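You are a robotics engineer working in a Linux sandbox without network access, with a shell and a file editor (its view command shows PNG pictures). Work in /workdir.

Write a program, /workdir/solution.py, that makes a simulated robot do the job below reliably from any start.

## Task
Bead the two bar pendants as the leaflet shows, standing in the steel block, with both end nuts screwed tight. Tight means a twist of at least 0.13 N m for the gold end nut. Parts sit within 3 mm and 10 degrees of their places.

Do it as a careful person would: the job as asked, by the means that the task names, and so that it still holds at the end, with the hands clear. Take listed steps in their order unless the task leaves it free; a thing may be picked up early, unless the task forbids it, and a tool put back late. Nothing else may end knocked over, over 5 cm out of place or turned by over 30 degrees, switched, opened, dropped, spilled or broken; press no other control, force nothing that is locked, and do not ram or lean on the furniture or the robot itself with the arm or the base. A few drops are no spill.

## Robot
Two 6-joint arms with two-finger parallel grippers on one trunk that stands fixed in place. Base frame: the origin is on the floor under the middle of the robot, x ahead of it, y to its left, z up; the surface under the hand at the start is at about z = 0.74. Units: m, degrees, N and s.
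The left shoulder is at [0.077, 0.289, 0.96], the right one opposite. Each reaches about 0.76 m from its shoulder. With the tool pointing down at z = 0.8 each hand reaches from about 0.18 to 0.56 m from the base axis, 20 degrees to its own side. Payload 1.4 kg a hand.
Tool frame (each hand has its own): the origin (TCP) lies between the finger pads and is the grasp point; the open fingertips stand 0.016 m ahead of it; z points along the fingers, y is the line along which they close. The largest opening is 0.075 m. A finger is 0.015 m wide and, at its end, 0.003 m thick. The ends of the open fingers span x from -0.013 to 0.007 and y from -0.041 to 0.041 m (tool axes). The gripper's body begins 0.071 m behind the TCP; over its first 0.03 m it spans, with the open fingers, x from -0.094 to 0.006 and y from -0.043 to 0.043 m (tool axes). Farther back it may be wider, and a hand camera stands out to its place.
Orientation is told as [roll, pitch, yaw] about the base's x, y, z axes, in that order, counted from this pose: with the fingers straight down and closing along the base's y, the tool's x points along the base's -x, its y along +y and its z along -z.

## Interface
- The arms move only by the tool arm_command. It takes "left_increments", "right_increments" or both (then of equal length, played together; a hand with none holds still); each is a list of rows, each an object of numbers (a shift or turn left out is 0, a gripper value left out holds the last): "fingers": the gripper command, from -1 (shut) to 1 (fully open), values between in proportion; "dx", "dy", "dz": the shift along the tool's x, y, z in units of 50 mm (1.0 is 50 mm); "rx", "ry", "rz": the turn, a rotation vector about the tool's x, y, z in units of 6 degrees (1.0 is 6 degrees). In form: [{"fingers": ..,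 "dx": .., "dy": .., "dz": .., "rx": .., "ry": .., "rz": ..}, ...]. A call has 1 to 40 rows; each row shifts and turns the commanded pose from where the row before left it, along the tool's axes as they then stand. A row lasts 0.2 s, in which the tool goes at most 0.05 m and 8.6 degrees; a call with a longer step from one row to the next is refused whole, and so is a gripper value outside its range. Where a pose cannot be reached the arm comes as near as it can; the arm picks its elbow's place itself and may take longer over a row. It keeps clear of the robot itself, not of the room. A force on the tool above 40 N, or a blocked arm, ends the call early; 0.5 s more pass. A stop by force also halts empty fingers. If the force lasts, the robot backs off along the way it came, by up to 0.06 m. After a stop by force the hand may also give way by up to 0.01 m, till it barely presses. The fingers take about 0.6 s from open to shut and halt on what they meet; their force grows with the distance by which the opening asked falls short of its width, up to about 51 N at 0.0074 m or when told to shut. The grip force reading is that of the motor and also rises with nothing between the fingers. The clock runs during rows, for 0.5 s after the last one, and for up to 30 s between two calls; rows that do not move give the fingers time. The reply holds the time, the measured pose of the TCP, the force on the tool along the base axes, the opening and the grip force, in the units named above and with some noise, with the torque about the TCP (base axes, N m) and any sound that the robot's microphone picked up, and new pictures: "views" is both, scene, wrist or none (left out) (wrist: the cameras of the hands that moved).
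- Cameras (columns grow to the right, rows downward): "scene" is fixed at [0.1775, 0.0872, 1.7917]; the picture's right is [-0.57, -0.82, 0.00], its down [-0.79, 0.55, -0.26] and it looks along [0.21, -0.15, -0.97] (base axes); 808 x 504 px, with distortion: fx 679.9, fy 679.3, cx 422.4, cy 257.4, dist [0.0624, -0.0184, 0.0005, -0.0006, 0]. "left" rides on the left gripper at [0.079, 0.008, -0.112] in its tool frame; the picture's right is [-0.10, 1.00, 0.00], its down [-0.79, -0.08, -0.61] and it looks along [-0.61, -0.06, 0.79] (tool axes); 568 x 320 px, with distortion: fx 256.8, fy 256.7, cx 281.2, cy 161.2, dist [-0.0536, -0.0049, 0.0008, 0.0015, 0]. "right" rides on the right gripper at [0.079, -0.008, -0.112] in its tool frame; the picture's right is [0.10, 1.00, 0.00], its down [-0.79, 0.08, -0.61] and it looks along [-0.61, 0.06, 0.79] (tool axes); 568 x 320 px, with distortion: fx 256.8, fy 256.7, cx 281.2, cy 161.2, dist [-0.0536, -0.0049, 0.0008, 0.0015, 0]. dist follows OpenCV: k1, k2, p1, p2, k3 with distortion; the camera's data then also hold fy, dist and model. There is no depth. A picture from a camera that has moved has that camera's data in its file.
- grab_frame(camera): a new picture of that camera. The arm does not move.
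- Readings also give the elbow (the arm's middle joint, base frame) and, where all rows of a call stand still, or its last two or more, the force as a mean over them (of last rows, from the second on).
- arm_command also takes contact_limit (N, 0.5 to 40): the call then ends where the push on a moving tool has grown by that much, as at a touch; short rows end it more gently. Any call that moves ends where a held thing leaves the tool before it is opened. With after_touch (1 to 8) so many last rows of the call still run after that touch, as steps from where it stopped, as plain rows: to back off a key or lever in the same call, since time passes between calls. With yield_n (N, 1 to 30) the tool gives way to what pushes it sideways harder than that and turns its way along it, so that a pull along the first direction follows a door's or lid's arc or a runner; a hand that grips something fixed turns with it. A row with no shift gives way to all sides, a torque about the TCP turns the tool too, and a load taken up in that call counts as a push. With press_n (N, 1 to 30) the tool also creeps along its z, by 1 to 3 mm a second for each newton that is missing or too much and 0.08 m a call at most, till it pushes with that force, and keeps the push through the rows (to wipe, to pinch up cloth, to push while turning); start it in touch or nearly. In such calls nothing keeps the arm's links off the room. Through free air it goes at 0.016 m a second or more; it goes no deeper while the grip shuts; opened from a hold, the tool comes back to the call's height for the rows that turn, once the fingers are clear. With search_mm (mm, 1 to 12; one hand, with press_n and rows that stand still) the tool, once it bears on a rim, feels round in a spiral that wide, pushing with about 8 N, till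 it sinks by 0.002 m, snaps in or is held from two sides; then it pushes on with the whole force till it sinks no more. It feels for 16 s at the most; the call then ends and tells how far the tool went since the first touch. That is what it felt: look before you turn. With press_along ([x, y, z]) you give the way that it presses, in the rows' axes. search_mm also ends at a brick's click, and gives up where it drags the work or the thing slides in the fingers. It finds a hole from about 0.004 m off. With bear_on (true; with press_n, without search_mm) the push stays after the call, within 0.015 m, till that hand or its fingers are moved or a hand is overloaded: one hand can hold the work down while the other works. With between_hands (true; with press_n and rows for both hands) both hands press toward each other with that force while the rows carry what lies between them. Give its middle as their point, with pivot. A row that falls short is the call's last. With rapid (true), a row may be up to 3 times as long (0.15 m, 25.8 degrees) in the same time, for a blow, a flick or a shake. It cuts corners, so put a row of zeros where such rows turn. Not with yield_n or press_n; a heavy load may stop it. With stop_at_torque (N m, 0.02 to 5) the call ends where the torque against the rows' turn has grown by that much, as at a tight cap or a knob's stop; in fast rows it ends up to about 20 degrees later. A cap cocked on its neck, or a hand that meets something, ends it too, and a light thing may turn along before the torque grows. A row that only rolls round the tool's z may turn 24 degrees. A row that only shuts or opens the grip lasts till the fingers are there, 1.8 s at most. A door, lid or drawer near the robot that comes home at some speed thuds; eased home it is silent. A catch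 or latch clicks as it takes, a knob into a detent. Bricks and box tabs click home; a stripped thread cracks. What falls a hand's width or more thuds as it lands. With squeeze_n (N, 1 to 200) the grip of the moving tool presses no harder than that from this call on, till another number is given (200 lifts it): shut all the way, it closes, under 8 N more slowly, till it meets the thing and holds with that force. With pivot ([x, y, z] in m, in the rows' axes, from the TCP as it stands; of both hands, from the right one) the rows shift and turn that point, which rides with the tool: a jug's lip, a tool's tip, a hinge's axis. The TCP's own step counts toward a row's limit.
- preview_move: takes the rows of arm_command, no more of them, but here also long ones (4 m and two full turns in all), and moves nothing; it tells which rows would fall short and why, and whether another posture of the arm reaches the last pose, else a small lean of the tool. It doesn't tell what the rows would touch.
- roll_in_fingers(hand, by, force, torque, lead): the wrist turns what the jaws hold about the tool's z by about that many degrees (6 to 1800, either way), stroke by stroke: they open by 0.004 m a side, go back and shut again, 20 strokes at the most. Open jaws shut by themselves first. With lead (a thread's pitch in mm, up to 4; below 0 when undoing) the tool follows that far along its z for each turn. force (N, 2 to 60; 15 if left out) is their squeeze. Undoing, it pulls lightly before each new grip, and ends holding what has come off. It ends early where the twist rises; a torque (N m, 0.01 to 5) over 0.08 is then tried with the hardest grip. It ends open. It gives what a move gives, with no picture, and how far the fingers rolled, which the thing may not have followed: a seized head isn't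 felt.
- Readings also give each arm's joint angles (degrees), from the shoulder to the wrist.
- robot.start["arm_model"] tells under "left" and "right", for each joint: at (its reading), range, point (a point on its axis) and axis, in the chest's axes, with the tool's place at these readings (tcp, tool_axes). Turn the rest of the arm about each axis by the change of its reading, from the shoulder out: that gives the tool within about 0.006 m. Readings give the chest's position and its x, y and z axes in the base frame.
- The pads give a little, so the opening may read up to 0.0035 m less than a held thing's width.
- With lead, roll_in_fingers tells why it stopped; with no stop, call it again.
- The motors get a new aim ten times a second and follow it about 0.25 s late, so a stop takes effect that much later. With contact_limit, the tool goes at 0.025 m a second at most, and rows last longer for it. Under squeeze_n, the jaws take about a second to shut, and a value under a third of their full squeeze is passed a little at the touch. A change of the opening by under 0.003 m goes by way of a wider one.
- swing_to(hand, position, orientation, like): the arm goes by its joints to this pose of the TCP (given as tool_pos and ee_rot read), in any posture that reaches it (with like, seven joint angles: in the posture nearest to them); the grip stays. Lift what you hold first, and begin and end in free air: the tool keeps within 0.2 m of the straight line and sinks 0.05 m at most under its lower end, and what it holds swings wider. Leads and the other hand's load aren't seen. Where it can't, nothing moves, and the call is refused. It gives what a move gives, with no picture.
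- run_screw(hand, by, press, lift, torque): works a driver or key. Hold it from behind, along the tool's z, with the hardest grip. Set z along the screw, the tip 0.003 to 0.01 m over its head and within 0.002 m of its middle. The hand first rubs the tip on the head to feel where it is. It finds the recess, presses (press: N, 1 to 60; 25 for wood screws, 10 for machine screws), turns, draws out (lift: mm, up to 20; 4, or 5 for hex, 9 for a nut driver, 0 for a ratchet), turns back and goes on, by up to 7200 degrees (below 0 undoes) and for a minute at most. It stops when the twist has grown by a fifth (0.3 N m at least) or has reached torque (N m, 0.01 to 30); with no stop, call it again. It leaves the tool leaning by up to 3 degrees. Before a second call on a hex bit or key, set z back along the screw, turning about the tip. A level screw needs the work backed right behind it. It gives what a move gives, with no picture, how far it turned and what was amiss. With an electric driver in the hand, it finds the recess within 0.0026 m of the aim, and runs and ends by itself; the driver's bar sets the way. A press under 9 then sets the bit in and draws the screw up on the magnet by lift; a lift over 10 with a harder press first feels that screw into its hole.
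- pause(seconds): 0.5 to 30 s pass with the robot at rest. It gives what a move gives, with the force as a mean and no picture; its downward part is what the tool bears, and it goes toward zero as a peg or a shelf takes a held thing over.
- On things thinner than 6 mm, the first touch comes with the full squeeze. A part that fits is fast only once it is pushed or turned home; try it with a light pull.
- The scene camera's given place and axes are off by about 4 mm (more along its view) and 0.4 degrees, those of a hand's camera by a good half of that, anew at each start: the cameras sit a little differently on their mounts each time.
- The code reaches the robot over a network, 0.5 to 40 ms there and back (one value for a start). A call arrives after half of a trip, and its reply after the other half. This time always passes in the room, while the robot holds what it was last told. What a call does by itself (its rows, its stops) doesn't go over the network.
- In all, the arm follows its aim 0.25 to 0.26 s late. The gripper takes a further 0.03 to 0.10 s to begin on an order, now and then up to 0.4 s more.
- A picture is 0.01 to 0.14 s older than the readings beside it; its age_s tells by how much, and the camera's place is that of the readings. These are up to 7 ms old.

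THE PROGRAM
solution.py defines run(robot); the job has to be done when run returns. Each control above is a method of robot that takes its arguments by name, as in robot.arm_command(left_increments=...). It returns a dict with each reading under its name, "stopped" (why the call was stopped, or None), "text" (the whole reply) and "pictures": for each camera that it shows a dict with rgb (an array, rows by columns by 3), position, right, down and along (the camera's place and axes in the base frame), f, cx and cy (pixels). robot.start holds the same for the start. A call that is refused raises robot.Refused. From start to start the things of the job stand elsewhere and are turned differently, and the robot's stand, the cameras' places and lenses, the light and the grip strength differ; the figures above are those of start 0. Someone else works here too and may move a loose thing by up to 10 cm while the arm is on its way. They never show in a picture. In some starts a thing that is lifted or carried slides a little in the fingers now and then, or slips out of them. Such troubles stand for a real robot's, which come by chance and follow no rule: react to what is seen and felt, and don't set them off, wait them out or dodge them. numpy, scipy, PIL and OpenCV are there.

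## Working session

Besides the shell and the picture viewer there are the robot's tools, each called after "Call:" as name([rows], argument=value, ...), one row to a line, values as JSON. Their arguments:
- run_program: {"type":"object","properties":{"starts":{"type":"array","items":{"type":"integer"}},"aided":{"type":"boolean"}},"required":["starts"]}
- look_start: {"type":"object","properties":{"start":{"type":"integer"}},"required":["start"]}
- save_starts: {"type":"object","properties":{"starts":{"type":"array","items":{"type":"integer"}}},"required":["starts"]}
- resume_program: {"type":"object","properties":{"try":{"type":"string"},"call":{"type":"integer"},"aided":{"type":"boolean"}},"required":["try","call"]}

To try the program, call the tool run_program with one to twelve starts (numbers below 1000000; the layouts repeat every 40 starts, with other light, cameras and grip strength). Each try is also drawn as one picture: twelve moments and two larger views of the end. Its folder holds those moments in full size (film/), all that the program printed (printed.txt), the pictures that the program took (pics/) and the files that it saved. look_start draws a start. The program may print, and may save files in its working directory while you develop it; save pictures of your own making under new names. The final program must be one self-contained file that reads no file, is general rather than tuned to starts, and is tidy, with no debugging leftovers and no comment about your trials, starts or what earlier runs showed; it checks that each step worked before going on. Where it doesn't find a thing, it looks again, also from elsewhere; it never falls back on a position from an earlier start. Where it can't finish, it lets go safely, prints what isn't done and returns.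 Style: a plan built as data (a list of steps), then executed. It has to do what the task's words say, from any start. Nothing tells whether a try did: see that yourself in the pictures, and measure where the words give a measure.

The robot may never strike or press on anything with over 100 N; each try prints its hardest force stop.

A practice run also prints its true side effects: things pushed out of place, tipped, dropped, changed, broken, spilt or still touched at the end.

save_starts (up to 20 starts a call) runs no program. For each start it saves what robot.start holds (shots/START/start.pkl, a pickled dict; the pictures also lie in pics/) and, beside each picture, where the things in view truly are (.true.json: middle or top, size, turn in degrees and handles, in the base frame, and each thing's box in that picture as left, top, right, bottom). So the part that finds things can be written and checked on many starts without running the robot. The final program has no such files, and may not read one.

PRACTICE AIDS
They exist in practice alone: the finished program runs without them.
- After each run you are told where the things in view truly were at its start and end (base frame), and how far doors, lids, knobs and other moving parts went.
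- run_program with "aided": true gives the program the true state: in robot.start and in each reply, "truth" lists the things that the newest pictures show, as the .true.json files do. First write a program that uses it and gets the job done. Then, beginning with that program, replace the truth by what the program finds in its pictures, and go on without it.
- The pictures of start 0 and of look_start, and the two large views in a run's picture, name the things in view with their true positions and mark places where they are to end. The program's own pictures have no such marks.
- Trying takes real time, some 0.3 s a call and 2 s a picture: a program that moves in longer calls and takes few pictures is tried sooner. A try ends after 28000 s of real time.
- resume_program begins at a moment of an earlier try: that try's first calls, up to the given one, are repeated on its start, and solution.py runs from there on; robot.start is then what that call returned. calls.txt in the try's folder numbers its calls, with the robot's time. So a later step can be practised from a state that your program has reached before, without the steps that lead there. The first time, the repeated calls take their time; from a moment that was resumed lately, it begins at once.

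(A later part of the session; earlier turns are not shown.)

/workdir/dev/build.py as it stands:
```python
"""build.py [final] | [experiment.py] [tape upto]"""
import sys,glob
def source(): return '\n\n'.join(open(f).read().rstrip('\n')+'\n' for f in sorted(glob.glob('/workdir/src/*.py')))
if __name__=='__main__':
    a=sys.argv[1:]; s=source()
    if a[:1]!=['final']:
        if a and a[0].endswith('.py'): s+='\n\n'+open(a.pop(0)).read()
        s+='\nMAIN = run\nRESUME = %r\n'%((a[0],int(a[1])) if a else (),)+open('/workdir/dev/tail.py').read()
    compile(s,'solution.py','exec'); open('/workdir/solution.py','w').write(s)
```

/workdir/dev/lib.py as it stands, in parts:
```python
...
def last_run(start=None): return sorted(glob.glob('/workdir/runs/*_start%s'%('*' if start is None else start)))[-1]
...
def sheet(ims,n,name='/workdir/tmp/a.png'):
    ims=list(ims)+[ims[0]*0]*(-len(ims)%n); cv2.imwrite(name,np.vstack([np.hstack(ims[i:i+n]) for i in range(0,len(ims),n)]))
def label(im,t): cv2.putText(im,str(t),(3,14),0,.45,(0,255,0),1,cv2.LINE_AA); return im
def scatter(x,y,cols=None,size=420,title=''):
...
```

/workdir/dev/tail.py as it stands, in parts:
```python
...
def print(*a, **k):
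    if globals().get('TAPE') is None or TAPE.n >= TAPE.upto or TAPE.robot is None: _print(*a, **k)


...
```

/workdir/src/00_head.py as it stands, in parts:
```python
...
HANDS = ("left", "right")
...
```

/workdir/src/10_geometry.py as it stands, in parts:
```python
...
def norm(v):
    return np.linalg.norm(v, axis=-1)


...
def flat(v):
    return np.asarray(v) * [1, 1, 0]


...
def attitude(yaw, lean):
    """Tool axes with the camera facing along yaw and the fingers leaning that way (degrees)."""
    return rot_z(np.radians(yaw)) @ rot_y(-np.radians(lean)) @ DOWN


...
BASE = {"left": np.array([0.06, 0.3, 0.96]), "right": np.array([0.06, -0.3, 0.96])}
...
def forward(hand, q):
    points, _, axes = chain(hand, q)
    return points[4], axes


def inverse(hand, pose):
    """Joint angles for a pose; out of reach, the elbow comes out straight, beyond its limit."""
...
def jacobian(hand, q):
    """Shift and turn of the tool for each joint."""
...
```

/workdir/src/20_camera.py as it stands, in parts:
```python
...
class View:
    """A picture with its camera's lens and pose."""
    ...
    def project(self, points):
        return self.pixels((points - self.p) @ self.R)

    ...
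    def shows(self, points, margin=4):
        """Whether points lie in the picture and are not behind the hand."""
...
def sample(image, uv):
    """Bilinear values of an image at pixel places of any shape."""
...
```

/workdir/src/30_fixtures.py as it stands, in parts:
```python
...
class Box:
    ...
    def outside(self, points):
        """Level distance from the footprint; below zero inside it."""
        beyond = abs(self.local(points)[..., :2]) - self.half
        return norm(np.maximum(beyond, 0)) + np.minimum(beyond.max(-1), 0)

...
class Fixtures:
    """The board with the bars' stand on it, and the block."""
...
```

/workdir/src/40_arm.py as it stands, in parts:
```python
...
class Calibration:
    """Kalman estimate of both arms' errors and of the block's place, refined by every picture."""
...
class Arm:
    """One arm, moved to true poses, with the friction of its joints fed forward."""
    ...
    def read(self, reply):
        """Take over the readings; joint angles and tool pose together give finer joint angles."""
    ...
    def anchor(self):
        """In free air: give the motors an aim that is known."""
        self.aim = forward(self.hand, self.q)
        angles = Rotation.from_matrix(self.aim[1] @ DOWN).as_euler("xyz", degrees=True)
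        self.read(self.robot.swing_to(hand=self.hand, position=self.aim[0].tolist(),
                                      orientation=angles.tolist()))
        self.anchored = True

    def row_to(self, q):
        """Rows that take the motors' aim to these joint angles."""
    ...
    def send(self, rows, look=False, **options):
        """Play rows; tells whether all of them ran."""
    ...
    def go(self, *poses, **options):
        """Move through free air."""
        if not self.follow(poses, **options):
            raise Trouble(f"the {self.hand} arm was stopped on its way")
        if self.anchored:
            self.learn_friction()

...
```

View /workdir/tmp/a.png

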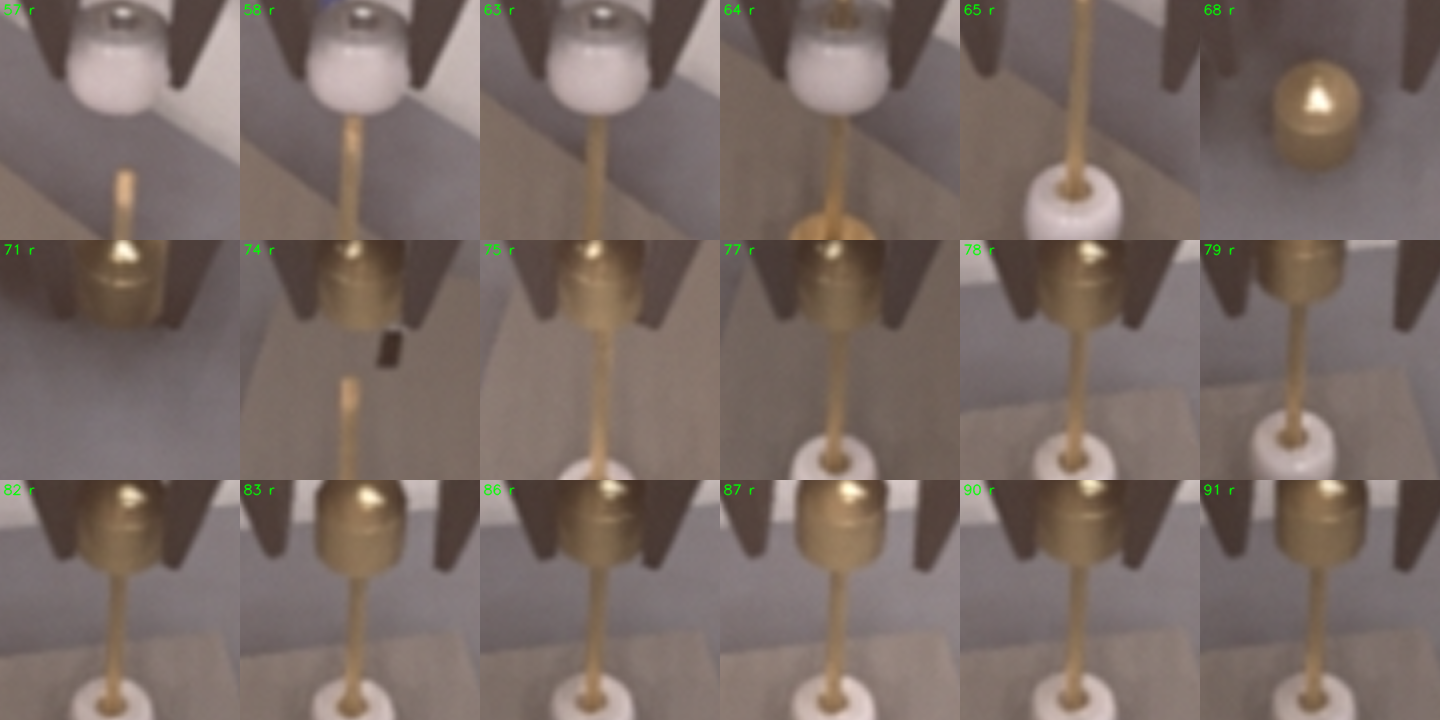

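```bash
cd /workdir
cat >> exp/common.py <<'E'
def layout():
    import pickle
    key=lambda t:np.array([x['centre'] for x in t if 'red' in x['name'] or 'green' in x['name'] or 'board' in x['name']])
    me=TAPE.start['left_tool_pos']
    L=pickle.load(open('/workdir/dev/layouts.pkl','rb'))
    cs=np.array([t['centre'] for t in TAPE.start['truth'] if 'bead' in t['name']])
    return int(np.argmin([norm(cs[:,None]-np.array([t['centre'] for t in l])).min(1).sum() for l in L]))
E
ls shots/0 shots/0/pics; python3 - <<'E'
import json,glob,pickle
L=[]
for i in range(40):
    things=[]
    for f in sorted(glob.glob(f'/workdir/shots/{i}/pics/*.true.json'),key=lambda f:'scene' not in f):
        j=json.load(open(f)); j=j if isinstance(j,list) else j.get('things',j)
        for t in j:
            if not any(t['name']==u['name'] and sum(abs(a-b) for a,b in zip(t.get('centre',[0]),u.get('centre',[0])))<.003 for u in things): things.append(t)
    L.append(things)
pickle.dump(L,open('/workdir/dev/layouts.pkl','wb')); print([len(l) for l in L]); print([t for t in L[2] if 'leaf' in t['name'] or 'cloth' in t['name']])
E
cat > exp/e10.py <<'E'
def run(robot):
    import pickle
    cal=Calibration(np.zeros(3),np.zeros(3)); a=Arm(robot,'right',cal); l=Arm(robot,'left',cal)
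    l.anchor(); l.go((np.array([.22,.5,.97]),attitude(50,5))); a.anchor()
    p=np.array([.38,-.03,.92]); a.go((p+[0,0,.04],attitude(40,18)),(p,attitude(40,18)))
    out=[]; mode=layout()%4; q=inverse('right',a.aim)
    def to(tag,*qs):
        rows=[r for x in qs for r in a.row_to(x)]; a.send(rows); out.append((tag,qs[-1].copy(),a.q.copy(),a.reply['t'],a.reply['right_joint angles'],a.reply['right_force'],a.reply['right_moment']))
    if mode<2:
        for j in ((3,2,1),(0,4,3))[mode]:
            for d in [1]*10+[0]*2+[-1]*16+[1]*8:
                q[j]+=np.radians((.2,.15)[mode])*d; to(j,q)
    elif mode==2:
        P,R=a.aim
        for k in range(16):
            n=(2,8)[k%2]
            to('up',inverse('right',(P+[0,0,.025],R)))
            to('down%d'%n,*[inverse('right',(P+[0,0,.025*(1-(i+1)/n)],R)) for i in range(n)])
            to('hold',q)
    else:
        P,R=a.aim
        for k in range(3):
            for i in range(14): to('z',inverse('right',(P-[0,0,.0015*i],R)))
            to('up',inverse('right',(P+[0,0,.025],R)))
    pickle.dump(out,open('out.pkl','wb'))
E
cat exp/common.py exp/e10.py > tmp/e.py; python3 dev/build.py tmp/e.py
```

```text
shots/0:
pics
start.pkl

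shots/0/pics:
000_left.json
000_left.png
000_left.true.json
000_right.json
000_right.png
000_right.true.json
000_scene.json
000_scene.png
000_scene.true.json
[16, 16, 16, 16, 16, 16, 16, 16, 16, 16, 16, 16, 16, 16, 16, 16, 16, 16, 16, 16, 16, 16, 16, 16, 16, 16, 16, 16, 16, 16, 16, 16, 16, 16, 16, 16, 16, 16, 16, 16]
[]
```

Call:
run_program(starts=[0,1,2,3], aided=true)

```text
start 0: the program ran to its end; ended at 87 s after 112 calls; force stops 0; side effects: none; picture: runs/014_start0/film.png
truly, at the start (base frame, m): gold pendant bar middle [0.525, -0.17, 0.79], turned -90.0 degrees; red bead middle [0.317, -0.056, 0.746], turned 160.0 degrees; white bead middle [0.613, -0.058, 0.746], turned 157.0 degrees; black bead middle [0.569, 0.19, 0.756], turned -10.0 degrees; white bead middle [0.319, 0.063, 0.746], turned -89.0 degrees; gold pendant bar middle [0.525, -0.23, 0.79], turned -90.0 degrees; green bead middle [0.381, 0.014, 0.756], turned -43.0 degrees; blue bead middle [0.396, -0.035, 0.756], turned 72.0 degrees; yellow bead middle [0.618, 0.28, 0.746], turned 27.0 degrees; blue bead middle [0.406, -0.088, 0.756], turned -42.0 degrees; gold end nut middle [0.424, -0.139, 0.758], turned -21.0 degrees; gold end nut middle [0.597, -0.272, 0.748], turned 168.0 degrees; purple bead middle [0.42, 0.222, 0.756], turned -90.0 degrees; steel beading block middle [0.485, 0.0, 0.763], turned -90.0 degrees; grey beading board middle [0.475, 0.0, 0.752], turned -90.0 degrees; pink bead middle [0.475, 0.27, 0.756], turned -90.0 degrees
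truly, at the end (base frame, m): gold pendant bar middle [0.525, -0.17, 0.79], turned -90.0 degrees; red bead middle [0.317, -0.056, 0.746], turned 160.0 degrees; white bead middle [0.613, -0.058, 0.746], turned 157.0 degrees; black bead middle [0.569, 0.19, 0.756], turned -10.0 degrees; white bead middle [0.319, 0.063, 0.746], turned -89.0 degrees; gold pendant bar middle [0.525, -0.23, 0.79], turned -90.0 degrees; green bead middle [0.381, 0.014, 0.756], turned -43.0 degrees; blue bead middle [0.396, -0.035, 0.756], turned 72.0 degrees; yellow bead middle [0.618, 0.28, 0.746], turned 27.0 degrees; blue bead middle [0.406, -0.088, 0.756], turned -42.0 degrees; gold end nut middle [0.424, -0.139, 0.758], turned -21.0 degrees; gold end nut middle [0.597, -0.272, 0.748], turned 168.0 degrees; steel beading block middle [0.485, 0.0, 0.763], turned -90.0 degrees; grey beading board middle [0.475, 0.0, 0.752], turned -90.0 degrees; purple bead middle [0.42, 0.222, 0.756], turned -90.0 degrees; pink bead middle [0.475, 0.27, 0.756], turned -90.0 degrees
calls 112 pictures 0

start 1: the program ran to its end; ended at 89 s after 112 calls; force stops 0; side effects: none; picture: runs/014_start1/film.png
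truly, at the start (base frame, m): gold pendant bar middle [0.525, -0.22, 0.79], turned -90.0 degrees; red bead middle [0.618, -0.09, 0.746], turned -127.0 degrees; white bead middle [0.395, -0.113, 0.756], turned -168.0 degrees; black bead middle [0.315, 0.095, 0.746], turned -108.0 degrees; white bead middle [0.507, 0.14, 0.756], turned 167.0 degrees; gold pendant bar middle [0.525, -0.28, 0.79], turned -90.0 degrees; green bead middle [0.548, 0.046, 0.756], turned -146.0 degrees; blue bead middle [0.54, 0.336, 0.746], turned 81.0 degrees; yellow bead middle [0.393, 0.002, 0.756], turned -8.0 degrees; blue bead middle [0.32, 0.158, 0.746], turned 32.0 degrees; gold end nut middle [0.557, -0.146, 0.758], turned 104.0 degrees; gold end nut middle [0.558, -0.32, 0.758], turned 8.0 degrees; purple bead middle [0.42, 0.172, 0.756], turned -90.0 degrees; pink bead middle [0.475, 0.22, 0.756], turned -90.0 degrees; steel beading block middle [0.485, -0.05, 0.763], turned -90.0 degrees; grey beading board middle [0.475, -0.05, 0.752], turned -90.0 degrees
truly, at the end (base frame, m): gold pendant bar middle [0.525, -0.22, 0.79], turned -90.0 degrees; red bead middle [0.618, -0.09, 0.746], turned -127.0 degrees; white bead middle [0.395, -0.113, 0.756], turned -168.0 degrees; black bead middle [0.315, 0.095, 0.746], turned -108.0 degrees; white bead middle [0.507, 0.14, 0.756], turned 167.0 degrees; gold pendant bar middle [0.525, -0.28, 0.79], turned -90.0 degrees; green bead middle [0.548, 0.046, 0.756], turned -146.0 degrees; blue bead middle [0.54, 0.336, 0.746], turned 81.0 degrees; yellow bead middle [0.393, 0.002, 0.756], turned -8.0 degrees; blue bead middle [0.32, 0.158, 0.746], turned 32.0 degrees; gold end nut middle [0.557, -0.146, 0.758], turned 104.0 degrees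; gold end nut middle [0.558, -0.32, 0.758], turned 8.0 degrees; steel beading block middle [0.485, -0.05, 0.763], turned -90.0 degrees; grey beading board middle [0.475, -0.05, 0.752], turned -90.0 degrees; purple bead middle [0.42, 0.172, 0.756], turned -90.0 degrees; pink bead middle [0.475, 0.22, 0.756], turned -90.0 degrees
calls 112 pictures 0

start 2: the program ran to its end; ended at 56 s after 52 calls; force stops 0; side effects: none; picture: runs/014_start2/film.png
truly, at the start (base frame, m): gold pendant bar middle [0.425, -0.17, 0.79], turned -90.0 degrees; red bead middle [0.222, 0.21, 0.746], turned 48.0 degrees; white bead middle [0.465, 0.211, 0.756], turned 78.0 degrees; black bead middle [0.48, 0.259, 0.756], turned -34.0 degrees; white bead middle [0.535, -0.05, 0.746], turned 58.0 degrees; gold pendant bar middle [0.425, -0.23, 0.79], turned -90.0 degrees; green bead middle [0.41, 0.3, 0.756], turned 91.0 degrees; blue bead middle [0.224, 0.008, 0.746], turned 118.0 degrees; yellow bead middle [0.22, 0.109, 0.746], turned -153.0 degrees; blue bead middle [0.506, 0.09, 0.746], turned 83.0 degrees; gold end nut middle [0.377, -0.091, 0.758], turned -172.0 degrees; gold end nut middle [0.387, -0.307, 0.758], turned 113.0 degrees; purple bead middle [0.32, 0.222, 0.756], turned -90.0 degrees; pink bead middle [0.375, 0.27, 0.756], turned -90.0 degrees; steel beading block middle [0.385, 0.0, 0.763], turned -90.0 degrees; grey beading board middle [0.375, 0.0, 0.752], turned -90.0 degrees
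truly, at the end (base frame, m): gold pendant bar middle [0.425, -0.17, 0.79], turned -90.0 degrees; red bead middle [0.222, 0.21, 0.746], turned 48.0 degrees; white bead middle [0.465, 0.211, 0.756], turned 78.0 degrees; black bead middle [0.48, 0.259, 0.756], turned -34.0 degrees; white bead middle [0.535, -0.05, 0.746], turned 58.0 degrees; gold pendant bar middle [0.425, -0.23, 0.79], turned -90.0 degrees; green bead middle [0.41, 0.3, 0.756], turned 91.0 degrees; blue bead middle [0.224, 0.008, 0.746], turned 118.0 degrees; yellow bead middle [0.22, 0.109, 0.746], turned -153.0 degrees; blue bead middle [0.506, 0.09, 0.746], turned 83.0 degrees; gold end nut middle [0.377, -0.091, 0.758], turned -172.0 degrees; gold end nut middle [0.387, -0.307, 0.758], turned 113.0 degrees; steel beading block middle [0.385, 0.0, 0.763], turned -90.0 degrees; grey beading board middle [0.375, 0.0, 0.752], turned -90.0 degrees; leaflet middle [0.666, 0.0, 0.873], turned -90.0 degrees; purple bead middle [0.32, 0.222, 0.756], turned -90.0 degrees
calls 52 pictures 0

start 3: the program ran to its end; ended at 42 s after 49 calls; force stops 0; side effects: none; picture: runs/014_start3/film.png
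truly, at the start (base frame, m): gold pendant bar middle [0.525, -0.12, 0.79], turned -90.0 degrees; red bead middle [0.325, 0.016, 0.746], turned 69.0 degrees; white bead middle [0.448, 0.448, 0.746], turned -58.0 degrees; black bead middle [0.569, 0.014, 0.756], turned 153.0 degrees; white bead middle [0.336, 0.25, 0.746], turned 113.0 degrees; gold pendant bar middle [0.525, -0.18, 0.79], turned -90.0 degrees; green bead middle [0.411, -0.014, 0.756], turned 93.0 degrees; blue bead middle [0.416, 0.405, 0.746], turned 15.0 degrees; yellow bead middle [0.619, -0.03, 0.746], turned -158.0 degrees; blue bead middle [0.563, 0.398, 0.746], turned -120.0 degrees; gold end nut middle [0.522, -0.084, 0.758], turned -79.0 degrees; gold end nut middle [0.568, -0.243, 0.758], turned 119.0 degrees; purple bead middle [0.42, 0.272, 0.756], turned -90.0 degrees; pink bead middle [0.475, 0.32, 0.756], turned -90.0 degrees; steel beading block middle [0.485, 0.05, 0.763], turned -90.0 degrees; grey beading board middle [0.475, 0.05, 0.752], turned -90.0 degrees
truly, at the end (base frame, m): gold pendant bar middle [0.525, -0.12, 0.79], turned -90.0 degrees; red bead middle [0.325, 0.016, 0.746], turned 69.0 degrees; white bead middle [0.448, 0.448, 0.746], turned -58.0 degrees; black bead middle [0.569, 0.014, 0.756], turned 153.0 degrees; white bead middle [0.336, 0.25, 0.746], turned 113.0 degrees; gold pendant bar middle [0.525, -0.18, 0.79], turned -90.0 degrees; green bead middle [0.411, -0.014, 0.756], turned 93.0 degrees; blue bead middle [0.416, 0.405, 0.746], turned 15.0 degrees; yellow bead middle [0.619, -0.03, 0.746], turned -158.0 degrees; blue bead middle [0.563, 0.398, 0.746], turned -120.0 degrees; gold end nut middle [0.522, -0.084, 0.758], turned -79.0 degrees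; gold end nut middle [0.568, -0.243, 0.758], turned 119.0 degrees; steel beading block middle [0.485, 0.05, 0.763], turned -90.0 degrees; grey beading board middle [0.475, 0.05, 0.752], turned -90.0 degrees; purple bead middle [0.42, 0.272, 0.756], turned -90.0 degrees; pink bead middle [0.475, 0.32, 0.756], turned -90.0 degrees
calls 49 pictures 0
```

```bash
cd /workdir; python3 - <<'E'
exec(open('dev/lib.py').read())
ims=[]
cols=[(0,0,0),(255,0,0),(0,160,0),(0,0,255),(200,0,200),(0,180,180)]
for s in (0,1):
    O=pickle.load(open(last_run(s)+'/out.pkl','rb'))
    for j in dict.fromkeys(o[0] for o in O):
        o=[x for x in O if x[0]==j]; A=np.degrees([x[1] for x in o]); Q=np.degrees([x[2] for x in o])
        x=np.tile(np.arange(len(o)),7); y=np.r_[(Q-A[0]).T.ravel(),A[:,j]-A[0,j]]
        ims.append(scatter(x,y,[c for c in cols+[(170,170,170)] for _ in o],title=f'joint {j}'))
sheet(ims,3)
for s in (2,3):
    O=pickle.load(open(last_run(s)+'/out.pkl','rb'))
    for o in O[:18 if s==2 else 16]: print(o[0],np.degrees(o[1]-o[2]))
E
```

```text
up [ 0.15  0.12 -0.28  0.13  0.16  0.19]
down2 [-0.03  0.5   0.97 -0.51  0.23  0.28]
hold [-0.04  0.5   0.97 -0.52  0.23  0.29]
up [-0.06  0.04 -0.61  0.47  0.16  0.25]
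down8 [-0.07  0.48  0.77 -0.6   0.22  0.25]
hold [-0.08  0.48  0.76 -0.6   0.22  0.25]
up [ 0.05  0.06 -0.41  0.1   0.15  0.15]
down2 [ 0.07  0.47  0.62 -0.48  0.17  0.23]
hold [ 0.06  0.47  0.61 -0.49  0.17  0.23]
up [ 0.15  0.07 -0.41  0.29  0.15  0.14]
down8 [ 0.04  0.45  0.98 -0.78  0.17  0.25]
hold [ 0.04  0.45  0.98 -0.78  0.17  0.25]
up [ 0.13 -0.04 -0.49  0.19  0.15  0.16]
down2 [-0.06  0.43  0.96 -0.76  0.22  0.25]
hold [-0.03  0.42  0.96 -0.76  0.17  0.23]
up [-0.11  0.03 -0.23 -0.02  0.22  0.22]
down8 [-0.02  0.41  1.   -0.72  0.17  0.23]
hold [-0.02  0.41  1.03 -0.77  0.17  0.22]
z [-0.08  0.73  0.17 -0.04 -0.55  0.07]
z [-0.17  0.53  0.48 -0.22 -0.4   0.06]
z [-0.03  0.59  0.53 -0.37 -0.39  0.04]
z [-0.07  0.68  0.31 -0.42 -0.4   0.06]
z [-0.05  0.7   0.52 -0.53 -0.39  0.05]
z [-0.02  0.72  0.37 -0.41 -0.39  0.03]
z [-0.14  0.73  0.46 -0.5  -0.39  0.04]
z [ 0.01  0.86  0.3  -0.48 -0.39  0.01]
z [ 0.    0.68  0.57 -0.58 -0.39  0.02]
z [ 0.05  0.63  0.53 -0.49 -0.4  -0.  ]
z [-0.06  0.68  0.59 -0.5  -0.39  0.05]
z [-0.03  0.58  0.35 -0.4  -0.39  0.04]
z [-0.04  0.63  0.61 -0.45 -0.39  0.04]
z [-0.03  0.71  0.39 -0.4  -0.39  0.03]
up [ 0.02 -0.41 -0.37  0.38 -0.4  -0.04]
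z [-0.01  0.02  1.16 -0.63 -0.39  0.02]
```

View /workdir/tmp/a.png

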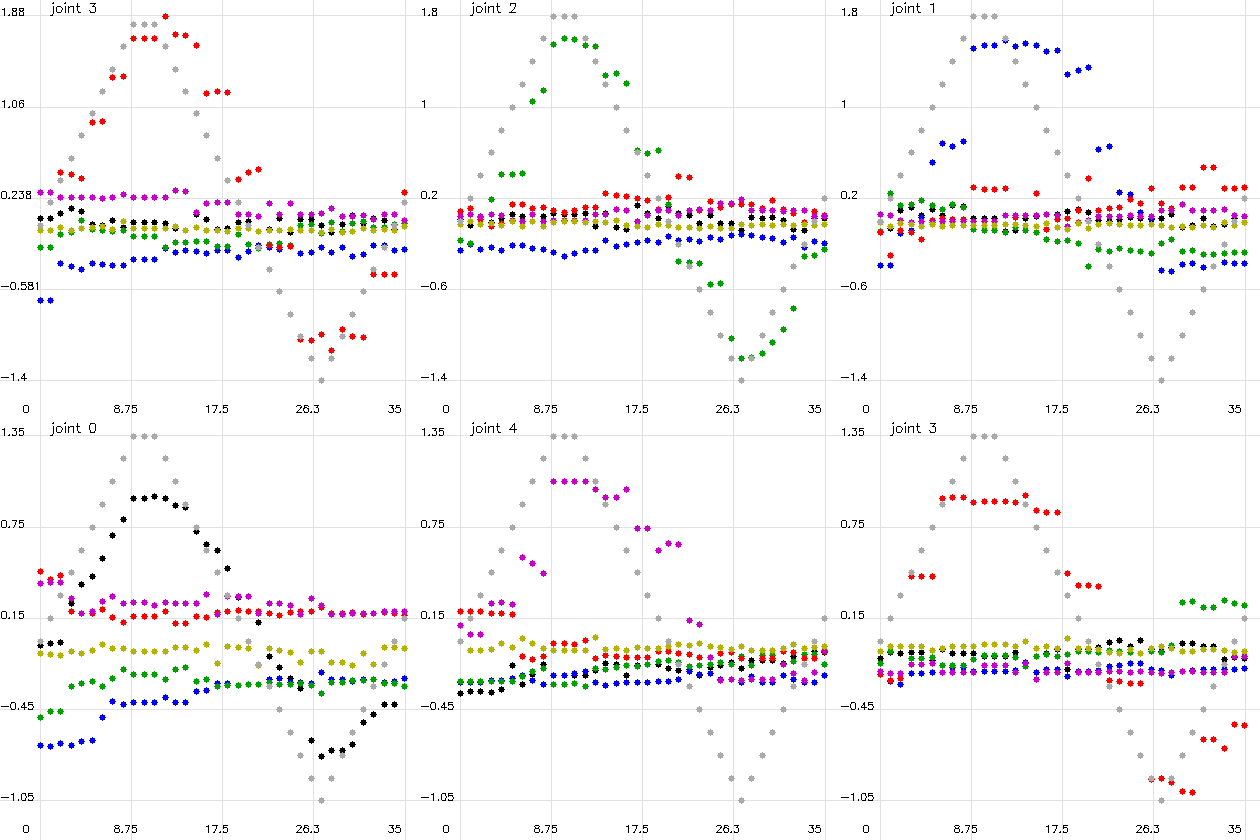

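```bash
cd /workdir && python3 - <<'E'
exec(open('dev/lib.py').read())
O=pickle.load(open(last_run(0)+'/out.pkl','rb'))
for j in (1,2,3):
    print('joint',j); o=[x for x in O if x[0]==j]; q0=o[0][2]; p0=forward('right',o[0][1])[0]
    for x in o[:22]:
        tau=jacobian('right',x[2]).T@np.r_[x[5],x[6]]
        print('%.2f'%np.degrees(x[1][j]-q0[j]),np.degrees(x[2]-q0),'tau',tau[:4],'cart lag',(forward('right',x[1])[0]-forward('right',x[2])[0])*1e3, '%.2f'%x[3])
E
```

```text
joint 1
0.39 [0. 0. 0. 0. 0. 0.] tau [-0.31  0.22  0.33  0.19] cart lag [-0.42 -1.19 -3.23] 61.80
0.59 [-0.13  0.01  0.33 -0.2  -0.01 -0.04] tau [-0.07  0.38  0.88  0.6 ] cart lag [-0.54 -0.09 -3.04] 62.50
0.79 [ 0.03  0.28  0.22  0.02 -0.05 -0.02] tau [0.06 0.17 0.67 0.55] cart lag [ 0.44 -0.57 -2.91] 63.20
0.99 [ 0.06  0.31  0.24 -0.   -0.06 -0.03] tau [0.23 0.19 0.55 0.42] cart lag [ 0.45 -0.79 -4.03] 63.90
1.19 [-0.01  0.43  0.27 -0.07 -0.06 -0.04] tau [-0.34  0.13  0.36  0.28] cart lag [-0.03 -0.53 -4.52] 64.70
1.39 [ 0.04  0.91  0.23  0.1  -0.07 -0.02] tau [0.11 0.5  0.92 0.59] cart lag [ 0.73 -0.38 -2.7 ] 65.40
1.59 [-0.02  1.07  0.2   0.12 -0.06 -0.04] tau [0.2  0.15 0.69 0.58] cart lag [ 0.41 -0.15 -3.05] 66.10
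1.79 [ 0.07  1.04  0.23  0.11 -0.06 -0.03] tau [-0.05 -0.42 -0.23  0.04] cart lag [ 0.79 -0.66 -4.47] 66.90
1.99 [ 0.07  1.09  0.21  0.11 -0.06 -0.03] tau [-0.14 -0.05 -0.03  0.02] cart lag [ 0.56 -0.78 -5.65] 67.60
2.19 [-0.04  1.91  0.02  0.4  -0.06 -0.03] tau [ 0.05 -0.21 -0.48 -0.3 ] cart lag [ 0.63  0.31 -2.15] 68.40
2.19 [-0.04  1.93  0.01  0.38 -0.06 -0.03] tau [-0.05  0.04  0.19  0.16] cart lag [ 0.55  0.22 -2.06] 69.10
2.19 [-0.04  1.93  0.01  0.38 -0.06 -0.03] tau [ 0.03 -0.08 -0.01  0.06] cart lag [ 0.55  0.22 -2.06] 69.80
1.99 [-0.15  1.97 -0.01  0.38 -0.01 -0.02] tau [-0.1   0.91  1.84  1.2 ] cart lag [ 0.26  0.82 -0.45] 70.50
1.79 [-0.15  1.92  0.03  0.13 -0.01 -0.02] tau [-0.18  0.14  0.7   0.58] cart lag [-0.31  0.33  0.64] 71.30
1.59 [-0.04  1.95  0.01  0.06 -0.01 -0.03] tau [0.03 0.05 0.09 0.06] cart lag [ 0.03 -0.44  2.09] 72.00
1.39 [-0.02  1.93 -0.01  0.34 -0.01 -0.04] tau [0.2  0.56 0.7  0.32] cart lag [1.04 0.26 3.38] 72.70
1.19 [-0.09  1.88 -0.06  0.02  0.   -0.01] tau [0.2  0.64 0.52 0.11] cart lag [-0.38 -0.37  4.  ] 73.50
0.99 [-0.    1.89 -0.09  0.11 -0.   -0.05] tau [-0.08 -0.29 -0.3  -0.14] cart lag [ 0.34 -0.55  5.4 ] 74.20
0.79 [ 0.02  1.68 -0.08  0.12 -0.1  -0.06] tau [-0.01 -0.36 -1.28 -1.  ] cart lag [ 0.33 -0.46  5.39] 74.90
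0.59 [ 0.04  1.71 -0.1   0.19 -0.07 -0.02] tau [0.05 0.81 0.75 0.22] cart lag [ 0.7  -0.39  6.87] 75.60
0.39 [ 0.01  1.74 -0.3   0.47 -0.05 -0.06] tau [0.09 0.69 0.45 0.03] cart lag [ 0.89 -0.06  7.65] 76.30
0.19 [-0.05  1.02 -0.16  0.19 -0.01 -0.02] tau [-0.09 -0.03 -0.48 -0.44] cart lag [-0.03 -0.33  4.63] 77.10
joint 2
0.17 [0. 0. 0. 0. 0. 0.] tau [-0.15  0.07 -0.48 -0.47] cart lag [-0.29 -0.6  -2.57] 35.90
0.37 [-0.05  0.05 -0.03  0.03  0.01  0.02] tau [ 0.07 -0.22 -0.    0.16] cart lag [-1.22 -0.91 -3.33] 36.60
0.57 [ 0.    0.01  0.2  -0.07  0.   -0.  ] tau [ 0.19 -0.43 -0.6  -0.31] cart lag [-1.24 -1.42 -3.54] 37.30
0.77 [-0.02  0.03  0.36 -0.13  0.02  0.01] tau [-0.14 -0.69 -0.84 -0.37] cart lag [-1.66 -1.6  -3.65] 38.00
0.97 [ 0.01 -0.    0.58 -0.1   0.   -0.01] tau [ 0.16 -0.03 -0.12 -0.11] cart lag [-1.41 -1.66 -3.73] 38.80
1.17 [ 0.04  0.04  0.58  0.06 -0.04  0.03] tau [-0.25 -0.55 -0.5  -0.16] cart lag [-1.53 -1.88 -4.33] 39.50
1.37 [ 0.03  0.04  0.59  0.06 -0.05 -0.02] tau [-0.22 -0.39 -0.49 -0.27] cart lag [-2.29 -2.4  -5.22] 40.20
1.57 [0.04 0.02 1.22 0.03 0.01 0.03] tau [ 0.08 -0.34  0.19  0.38] cart lag [-0.66 -1.36 -3.27] 40.90
1.77 [ 0.03  0.01  1.32  0.04 -0.05 -0.02] tau [ 0.19 -0.44 -0.64 -0.35] cart lag [-1.21 -1.48 -3.83] 41.60
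1.97 [ 0.05 -0.01  1.72  0.01 -0.04  0.02] tau [-0.1   0.14 -0.14 -0.23] cart lag [-0.47 -1.04 -3.01] 42.30
1.97 [ 0.05 -0.05  1.77 -0.01 -0.04  0.02] tau [ 0.29 -0.23 -0.5  -0.35] cart lag [-0.36 -0.93 -3.  ] 43.00
1.97 [ 0.05 -0.02  1.76  0.01 -0.04  0.02] tau [-0.03 -0.3  -0.42 -0.22] cart lag [-0.33 -0.91 -2.88] 43.70
1.77 [ 0.06  0.    1.71  0.04 -0.04  0.02] tau [0.26 0.4  0.29 0.02] cart lag [ 0.39 -0.38 -1.93] 44.40
1.57 [-0.06 -0.    1.7   0.04  0.01  0.03] tau [-0.16 -0.17 -0.06  0.08] cart lag [ 0.65  0.75 -1.05] 45.10
1.37 [0.05 0.08 1.44 0.16 0.02 0.02] tau [-0.06  0.5   1.05  0.7 ] cart lag [ 1.41  0.3  -0.69] 45.90
1.17 [-0.07  0.03  1.46  0.14  0.06  0.03] tau [-0.05  0.24  0.49  0.35] cart lag [1.65 1.5  0.04] 46.60
0.97 [-0.09  0.05  1.38  0.13  0.05 -0.01] tau [0.08 0.88 1.1  0.51] cart lag [1.98 1.92 0.7 ] 47.30
0.77 [ 0.12  0.07  0.79  0.12 -0.05 -0.01] tau [-0.17 -0.13 -0.29 -0.19] cart lag [ 1.31 -0.25 -1.03] 48.10
0.57 [ 0.05  0.08  0.76  0.1   0.01 -0.03] tau [0.03 0.47 1.12 0.79] cart lag [ 1.65  0.51 -0.13] 48.80
0.37 [ 0.    0.07  0.79  0.02  0.05 -0.  ] tau [0.15 0.45 0.65 0.36] cart lag [2.08 1.18 0.85] 49.50
0.17 [ 0.11  0.12  0.31  0.12  0.05 -0.01] tau [-0.01  0.65  1.8   1.33] cart lag [ 1.92  0.01 -0.07] 50.20
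-0.03 [ 0.05  0.09 -0.18  0.31  0.01 -0.03] tau [-0.17 -0.21 -0.58 -0.43] cart lag [ 1.1   0.03 -1.67] 51.00
joint 3
0.05 [0. 0. 0. 0. 0. 0.] tau [-0.39 -0.39  0.    0.25] cart lag [-0.32 -2.02 -5.84] 10.20
0.25 [0. 0. 0. 0. 0. 0.] tau [ 0.   -0.54 -0.28  0.06] cart lag [-0.96 -2.56 -5.97] 10.90
0.45 [ 0.04  0.33  0.12  0.52 -0.05  0.03] tau [-0.08  0.55  1.16  0.8 ] cart lag [ 0.72 -1.32 -2.8 ] 11.60
0.65 [ 0.09  0.31  0.14  0.5  -0.05  0.  ] tau [-0.01 -0.64 -0.86 -0.43] cart lag [ 0.32 -2.17 -3.04] 12.40
0.85 [ 0.06  0.28  0.25  0.46 -0.05  0.02] tau [ 0.29 -0.24 -0.66 -0.48] cart lag [-0.22 -2.33 -2.82] 13.10
1.05 [-0.05  0.33  0.17  0.97 -0.05  0.03] tau [-0.06  0.42  0.86  0.56] cart lag [-0.04 -1.07 -2.65] 13.80
1.25 [-0.07  0.32  0.16  0.97 -0.05  0.04] tau [ 0.12 -0.18 -0.13 -0.03] cart lag [-0.78 -1.53 -2.86] 14.60
1.45 [-0.02  0.32  0.14  1.37 -0.05  0.01] tau [-0.23  0.28 -0.01 -0.19] cart lag [ 0.06 -1.34 -2.85] 15.30
1.65 [-0.08  0.32  0.16  1.38 -0.03  0.08] tau [ 0.49 -0.22 -0.36 -0.21] cart lag [-0.81 -1.48 -2.87] 16.00
1.85 [-0.04  0.37  0.11  1.72 -0.05  0.02] tau [0.09 0.29 0.62 0.4 ] cart lag [-0.33 -1.45 -2.68] 16.70
1.85 [-0.04  0.37  0.11  1.72 -0.05  0.02] tau [-0.1   0.09  0.67  0.6 ] cart lag [-0.33 -1.45 -2.68] 17.40
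1.85 [-0.04  0.37  0.11  1.72 -0.05  0.02] tau [-0.1   0.55  0.8   0.4 ] cart lag [-0.33 -1.45 -2.68] 18.10
1.65 [-0.04  0.47  0.01  1.92 -0.05  0.02] tau [-0.29 -0.06  0.32  0.32] cart lag [ 0.62 -0.6  -2.27] 18.80
1.45 [-0.09  0.44  0.05  1.76  0.01  0.04] tau [-0.07 -0.33 -0.08  0.13] cart lag [ 0.77 -0.24 -2.27] 19.60
1.25 [-0.11  0.45  0.05  1.75  0.    0.  ] tau [-0.02  0.11  0.54  0.46] cart lag [ 1.31  0.41 -2.07] 20.20
1.05 [ 0.03  0.44  0.06  1.66 -0.19  0.03] tau [-0.05 -0.03  0.33  0.34] cart lag [ 1.95  0.36 -2.05] 21.00
0.85 [-0.01  0.43  0.06  1.23 -0.1   0.01] tau [-0.02 -0.34 -0.69 -0.46] cart lag [ 1.19 -0.22 -2.25] 21.70
0.65 [-0.1   0.45  0.02  1.24 -0.1   0.  ] tau [0.   0.06 0.43 0.39] cart lag [ 1.32  0.73 -2.19] 22.40
0.45 [-0.09  0.45  0.01  1.24 -0.1  -0.  ] tau [0.12 0.39 0.71 0.46] cart lag [ 1.97  1.18 -2.07] 23.10
0.25 [-0.03  0.39  0.12  0.45 -0.2   0.02] tau [-0.21 -0.29 -0.16  0.03] cart lag [ 0.54 -0.19 -2.34] 23.80
0.05 [-0.03  0.44  0.03  0.52 -0.2   0.02] tau [0.44 0.21 0.41 0.28] cart lag [ 1.1   0.27 -2.25] 24.50
-0.15 [ 0.02  0.5  -0.    0.54 -0.22 -0.01] tau [0.12 0.45 1.24 0.9 ] cart lag [ 1.96  0.51 -1.88] 25.20
```

```bash
cd /workdir && python3 - <<'E'
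exec(open('dev/lib.py').read())
L=pickle.load(open('dev/layouts.pkl','rb'))
for i,l in enumerate(L):
    B=np.array([t for t in l if 'board' in t['name']][0]['centre'])*[1,1,0]; F=Fixtures(B)
    parts=[t for t in l if t['name'].endswith(('bead','nut'))]
    for t in parts:
        c=np.array(t['centre']); r=min(norm(flat(c-BASE[h])) for h in HANDS)
        near=min(norm(flat(c-u['centre'])) for u in parts if u is not t)
        edge=F.board.outside(c); fx=min(F.block.outside(c),F.stand.outside(c))
        why=[w for w,k in (('tilt',t['tilt']>3),('near',c[0]<.215),('far',r>.6),('close',near<.027),('edge',abs(edge)<.009),('fix',fx<.016),('back',c[0]-B[0]>.175)) if k]
        if why: print(i,t['name'][:9],c*1e3,'rel',((c-B)*1e3)[:2],'tilt',t['tilt'],'yaw',t['yaw'],'r %.0f near %.0f edge %.0f fix %.0f'%(r*1e3,near*1e3,edge*1e3,fx*1e3),*why)
E
```

```text
0 white bea [613. -58. 746.] rel [138. -58.] tilt 0 yaw 157.0 r 604 near 206 edge 28 fix 96 far
2 black bea [480. 259. 756.] rel [105. 259.] tilt 0 yaw -34.0 r 422 near 50 edge -5 fix 204 edge
2 gold end  [ 387. -307.  758.] rel [  12. -307.] tilt 0 yaw 113.0 r 327 near 216 edge -3 fix 61 edge
3 yellow be [619. -30. 746.] rel [144. -80.] tilt 0 yaw -158.0 r 621 near 67 edge 34 fix 103 far
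4 yellow be [ 450. -189.  756.] rel [  75. -139.] tilt 0 yaw 47.0 r 405 near 98 edge -35 fix 14 fix
5 black bea [411. 205. 756.] rel [-14. 305.] tilt 0 yaw -88.0 r 364 near 38 edge -5 fix 240 edge
6 yellow be [620. -57. 746.] rel [145.  43.] tilt 0 yaw -81.0 r 610 near 191 edge 35 fix 103 far
6 gold end  [ 478. -405.  758.] rel [   3. -305.] tilt 0 yaw -169.0 r 431 near 198 edge -5 fix 63 edge
7 blue bead [239.  40. 747.] rel [-136.  140.] tilt 129 yaw 67.0 r 316 near 154 edge 26 fix 136 tilt
8 white bea [642. -85. 746.] rel [167. -35.] tilt 0 yaw -69.0 r 620 near 147 edge 57 fix 125 far
8 yellow be [482. 256. 756.] rel [  7. 306.] tilt 0 yaw 114.0 r 424 near 37 edge -4 fix 241 edge
8 gold end  [ 481. -353.  758.] rel [   6. -303.] tilt 0 yaw -143.0 r 424 near 154 edge -7 fix 60 edge
9 gold end  [ 468. -407.  758.] rel [  93. -307.] tilt 0 yaw -39.0 r 422 near 191 edge -3 fix 63 edge
10 red bead [ 578. -161.  756.] rel [103. -61.] tilt 0 yaw -58.0 r 536 near 60 edge -7 fix 61 edge
10 white bea [581. 198. 756.] rel [106. 298.] tilt 0 yaw -127.0 r 531 near 94 edge -4 fix 242 edge
11 gold end  [ 413. -430.  747.] rel [ -12. -330.] tilt 129 yaw 146.0 r 376 near 220 edge 20 fix 92 tilt
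12 red bead [532. 347. 756.] rel [107. 297.] tilt 0 yaw 10.0 r 474 near 40 edge -3 fix 241 edge
12 black bea [531. 307. 756.] rel [106. 257.] tilt 0 yaw -122.0 r 471 near 40 edge -4 fix 202 edge
13 blue bead [621.  50. 746.] rel [146. 200.] tilt 0 yaw -63.0 r 614 near 77 edge 36 fix 170 far
13 blue bead [694.  75. 746.] rel [219. 225.] tilt 0 yaw -44.0 r 673 near 77 edge 109 fix 239 far back
13 gold end  [ 510. -458.  758.] rel [  35. -308.] tilt 0 yaw -41.0 r 477 near 191 edge -2 fix 58 edge
14 red bead [477. 173. 756.] rel [102. 173.] tilt 0 yaw -163.0 r 436 near 48 edge -8 fix 124 edge
14 white bea [348. 343. 747.] rel [-27. 343.] tilt 90 yaw -178.0 r 291 near 78 edge 33 fix 278 tilt
14 blue bead [244.  48. 746.] rel [-131.   48.] tilt 180 yaw 51.0 r 312 near 99 edge 21 fix 109 tilt
15 white bea [577. -74. 756.] rel [102. -24.] tilt 0 yaw 108.0 r 564 near 97 edge -8 fix 60 edge
15 blue bead [598.  21. 746.] rel [123.  71.] tilt 0 yaw -117.0 r 606 near 83 edge 13 fix 81 far
15 gold end  [ 597. -333.  746.] rel [ 122. -283.] tilt 90 yaw 88.0 r 538 near 208 edge 12 fix 65 tilt
16 red bead [192. -49. 746.] rel [-133.   51.] tilt 0 yaw -145.0 r 284 near 53 edge 23 fix 111 near
16 black bea [184. 148. 746.] rel [-141.  248.] tilt 0 yaw 86.0 r 196 near 90 edge 31 fix 218 near
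16 yellow be [432.  50. 756.] rel [107. 150.] tilt 0 yaw 2.0 r 448 near 40 edge -3 fix 107 edge
16 blue bead [ 198. -189.  746.] rel [-127.  -89.] tilt 0 yaw 81.0 r 177 near 94 edge 17 fix 108 near
16 gold end  [ 338. -418.  746.] rel [  13. -318.] tilt 90 yaw -180.0 r 302 near 189 edge 8 fix 71 tilt edge
18 black bea [707. 163. 746.] rel [232. 213.] tilt 0 yaw 106.0 r 661 near 202 edge 122 fix 241 far back
18 blue bead [409. 258. 756.] rel [-66. 308.] tilt 0 yaw 115.0 r 352 near 76 edge -2 fix 247 edge
19 white bea [ 645. -106.  746.] rel [170.  -6.] tilt 0 yaw 101.0 r 616 near 106 edge 60 fix 128 far
20 white bea [542. 117. 747.] rel [167.  67.] tilt 90 yaw 88.0 r 516 near 161 edge 57 fix 125 tilt
20 yellow be [ 211. -109.  746.] rel [-164. -159.] tilt 0 yaw -108.0 r 243 near 71 edge 54 fix 170 near
20 gold end  [484. -97. 758.] rel [ 109. -147.] tilt 0 yaw -22.0 r 470 near 142 edge -1 fix 43 edge
20 gold end  [ 424. -280.  747.] rel [  49. -330.] tilt 129 yaw -10.0 r 365 near 193 edge 20 fix 80 tilt
21 blue bead [601. 263. 746.] rel [176. 263.] tilt 0 yaw -43.0 r 542 near 104 edge 66 fix 239 back
21 gold end  [ 530. -141.  758.] rel [ 105. -141.] tilt 0 yaw 78.0 r 496 near 157 edge -5 fix 40 edge
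22 blue bead [429. -94. 756.] rel [104.   6.] tilt 0 yaw 110.0 r 423 near 81 edge -6 fix 62 edge
23 black bea [467. 183. 746.] rel [ 42. 333.] tilt 180 yaw 142.0 r 423 near 34 edge 23 fix 268 tilt
24 red bead [483.  96. 756.] rel [108.  96.] tilt 0 yaw 159.0 r 470 near 59 edge -2 fix 73 edge
25 red bead [316. 185. 756.] rel [-109.  185.] tilt 0 yaw -174.0 r 281 near 65 edge -1 fix 148 edge
25 white bea [593.   1. 746.] rel [168.   1.] tilt 0 yaw 50.0 r 611 near 68 edge 58 fix 126 far
25 yellow be [319.  63. 756.] rel [-106.   63.] tilt 0 yaw 42.0 r 351 near 82 edge -4 fix 84 edge
25 gold end  [ 545. -291.  746.] rel [ 120. -291.] tilt 90 yaw -73.0 r 485 near 194 edge 10 fix 68 tilt
27 blue bead [236. 194. 747.] rel [-139.  294.] tilt 129 yaw -60.0 r 205 near 111 edge 29 fix 257 tilt
27 blue bead [ 497. -103.  747.] rel [122.  -3.] tilt 90 yaw 95.0 r 479 near 71 edge 12 fix 80 tilt
27 gold end  [ 482. -398.  758.] rel [ 107. -298.] tilt 0 yaw 150.0 r 433 near 215 edge -3 fix 63 edge
28 green bea [310. 241. 747.] rel [-165.  241.] tilt 90 yaw -99.0 r 257 near 76 edge 55 fix 227 tilt
29 black bea [320.  51. 756.] rel [-105.  201.] tilt 0 yaw -34.0 r 360 near 54 edge -5 fix 159 edge
29 yellow be [ 320. -273.  756.] rel [-105. -123.] tilt 0 yaw 14.0 r 261 near 67 edge -5 fix 101 edge
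31 black bea [615. 275. 746.] rel [190. 225.] tilt 0 yaw 77.0 r 556 near 55 edge 80 fix 218 back
31 gold end  [ 550. -112.  746.] rel [ 125. -162.] tilt 90 yaw -114.0 r 525 near 115 edge 15 fix 59 tilt
32 gold end  [ 593. -377.  748.] rel [ 118. -277.] tilt 0 yaw -117.0 r 539 near 192 edge 8 fix 58 edge
34 blue bead [483. -94. 756.] rel [108. -94.] tilt 0 yaw 69.0 r 470 near 60 edge -2 fix 70 edge
34 gold end  [ 437. -302.  758.] rel [  62. -302.] tilt 0 yaw -47.0 r 377 near 167 edge -8 fix 52 edge
36 black bea [529. 243. 756.] rel [104. 243.] tilt 0 yaw -32.0 r 472 near 61 edge -6 fix 188 edge
36 yellow be [519. 303. 756.] rel [ 94. 303.] tilt 0 yaw 165.0 r 459 near 61 edge -7 fix 244 edge
37 black bea [575. 129. 746.] rel [200. 229.] tilt 0 yaw 29.0 r 543 near 147 edge 90 fix 228 back
37 gold end  [ 412. -431.  747.] rel [  37. -331.] tilt 129 yaw -147.0 r 376 near 228 edge 21 fix 81 tilt
39 gold end  [ 464. -252.  758.] rel [  89. -302.] tilt 0 yaw 74.0 r 407 near 201 edge -8 fix 57 edge
```

```bash
cd /workdir && python3 - <<'E'
exec(open('dev/lib.py').read())
L=pickle.load(open('dev/layouts.pkl','rb'))
ims=[]
for i in range(40):
    s=pickle.load(open(f'shots/{i}/start.pkl','rb')); v=View(s['pictures']['scene'])
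    B=np.array([t for t in L[i] if 'board' in t['name']][0]['centre'])*[1,1,0]
    X,Y=np.meshgrid(np.linspace(.5,-.25,130),np.linspace(.55,-.55,190),indexing='ij')
    P=np.dstack([X+B[0],Y+B[1],X*0+.742]); im=sample(v.rgb,v.project(P))*v.shows(P,0)[...,None]
    ims.append(label(np.ascontiguousarray(im[...,::-1].astype(np.uint8)),i))
sheet(ims,8)
E
```

```text
(no output)
```

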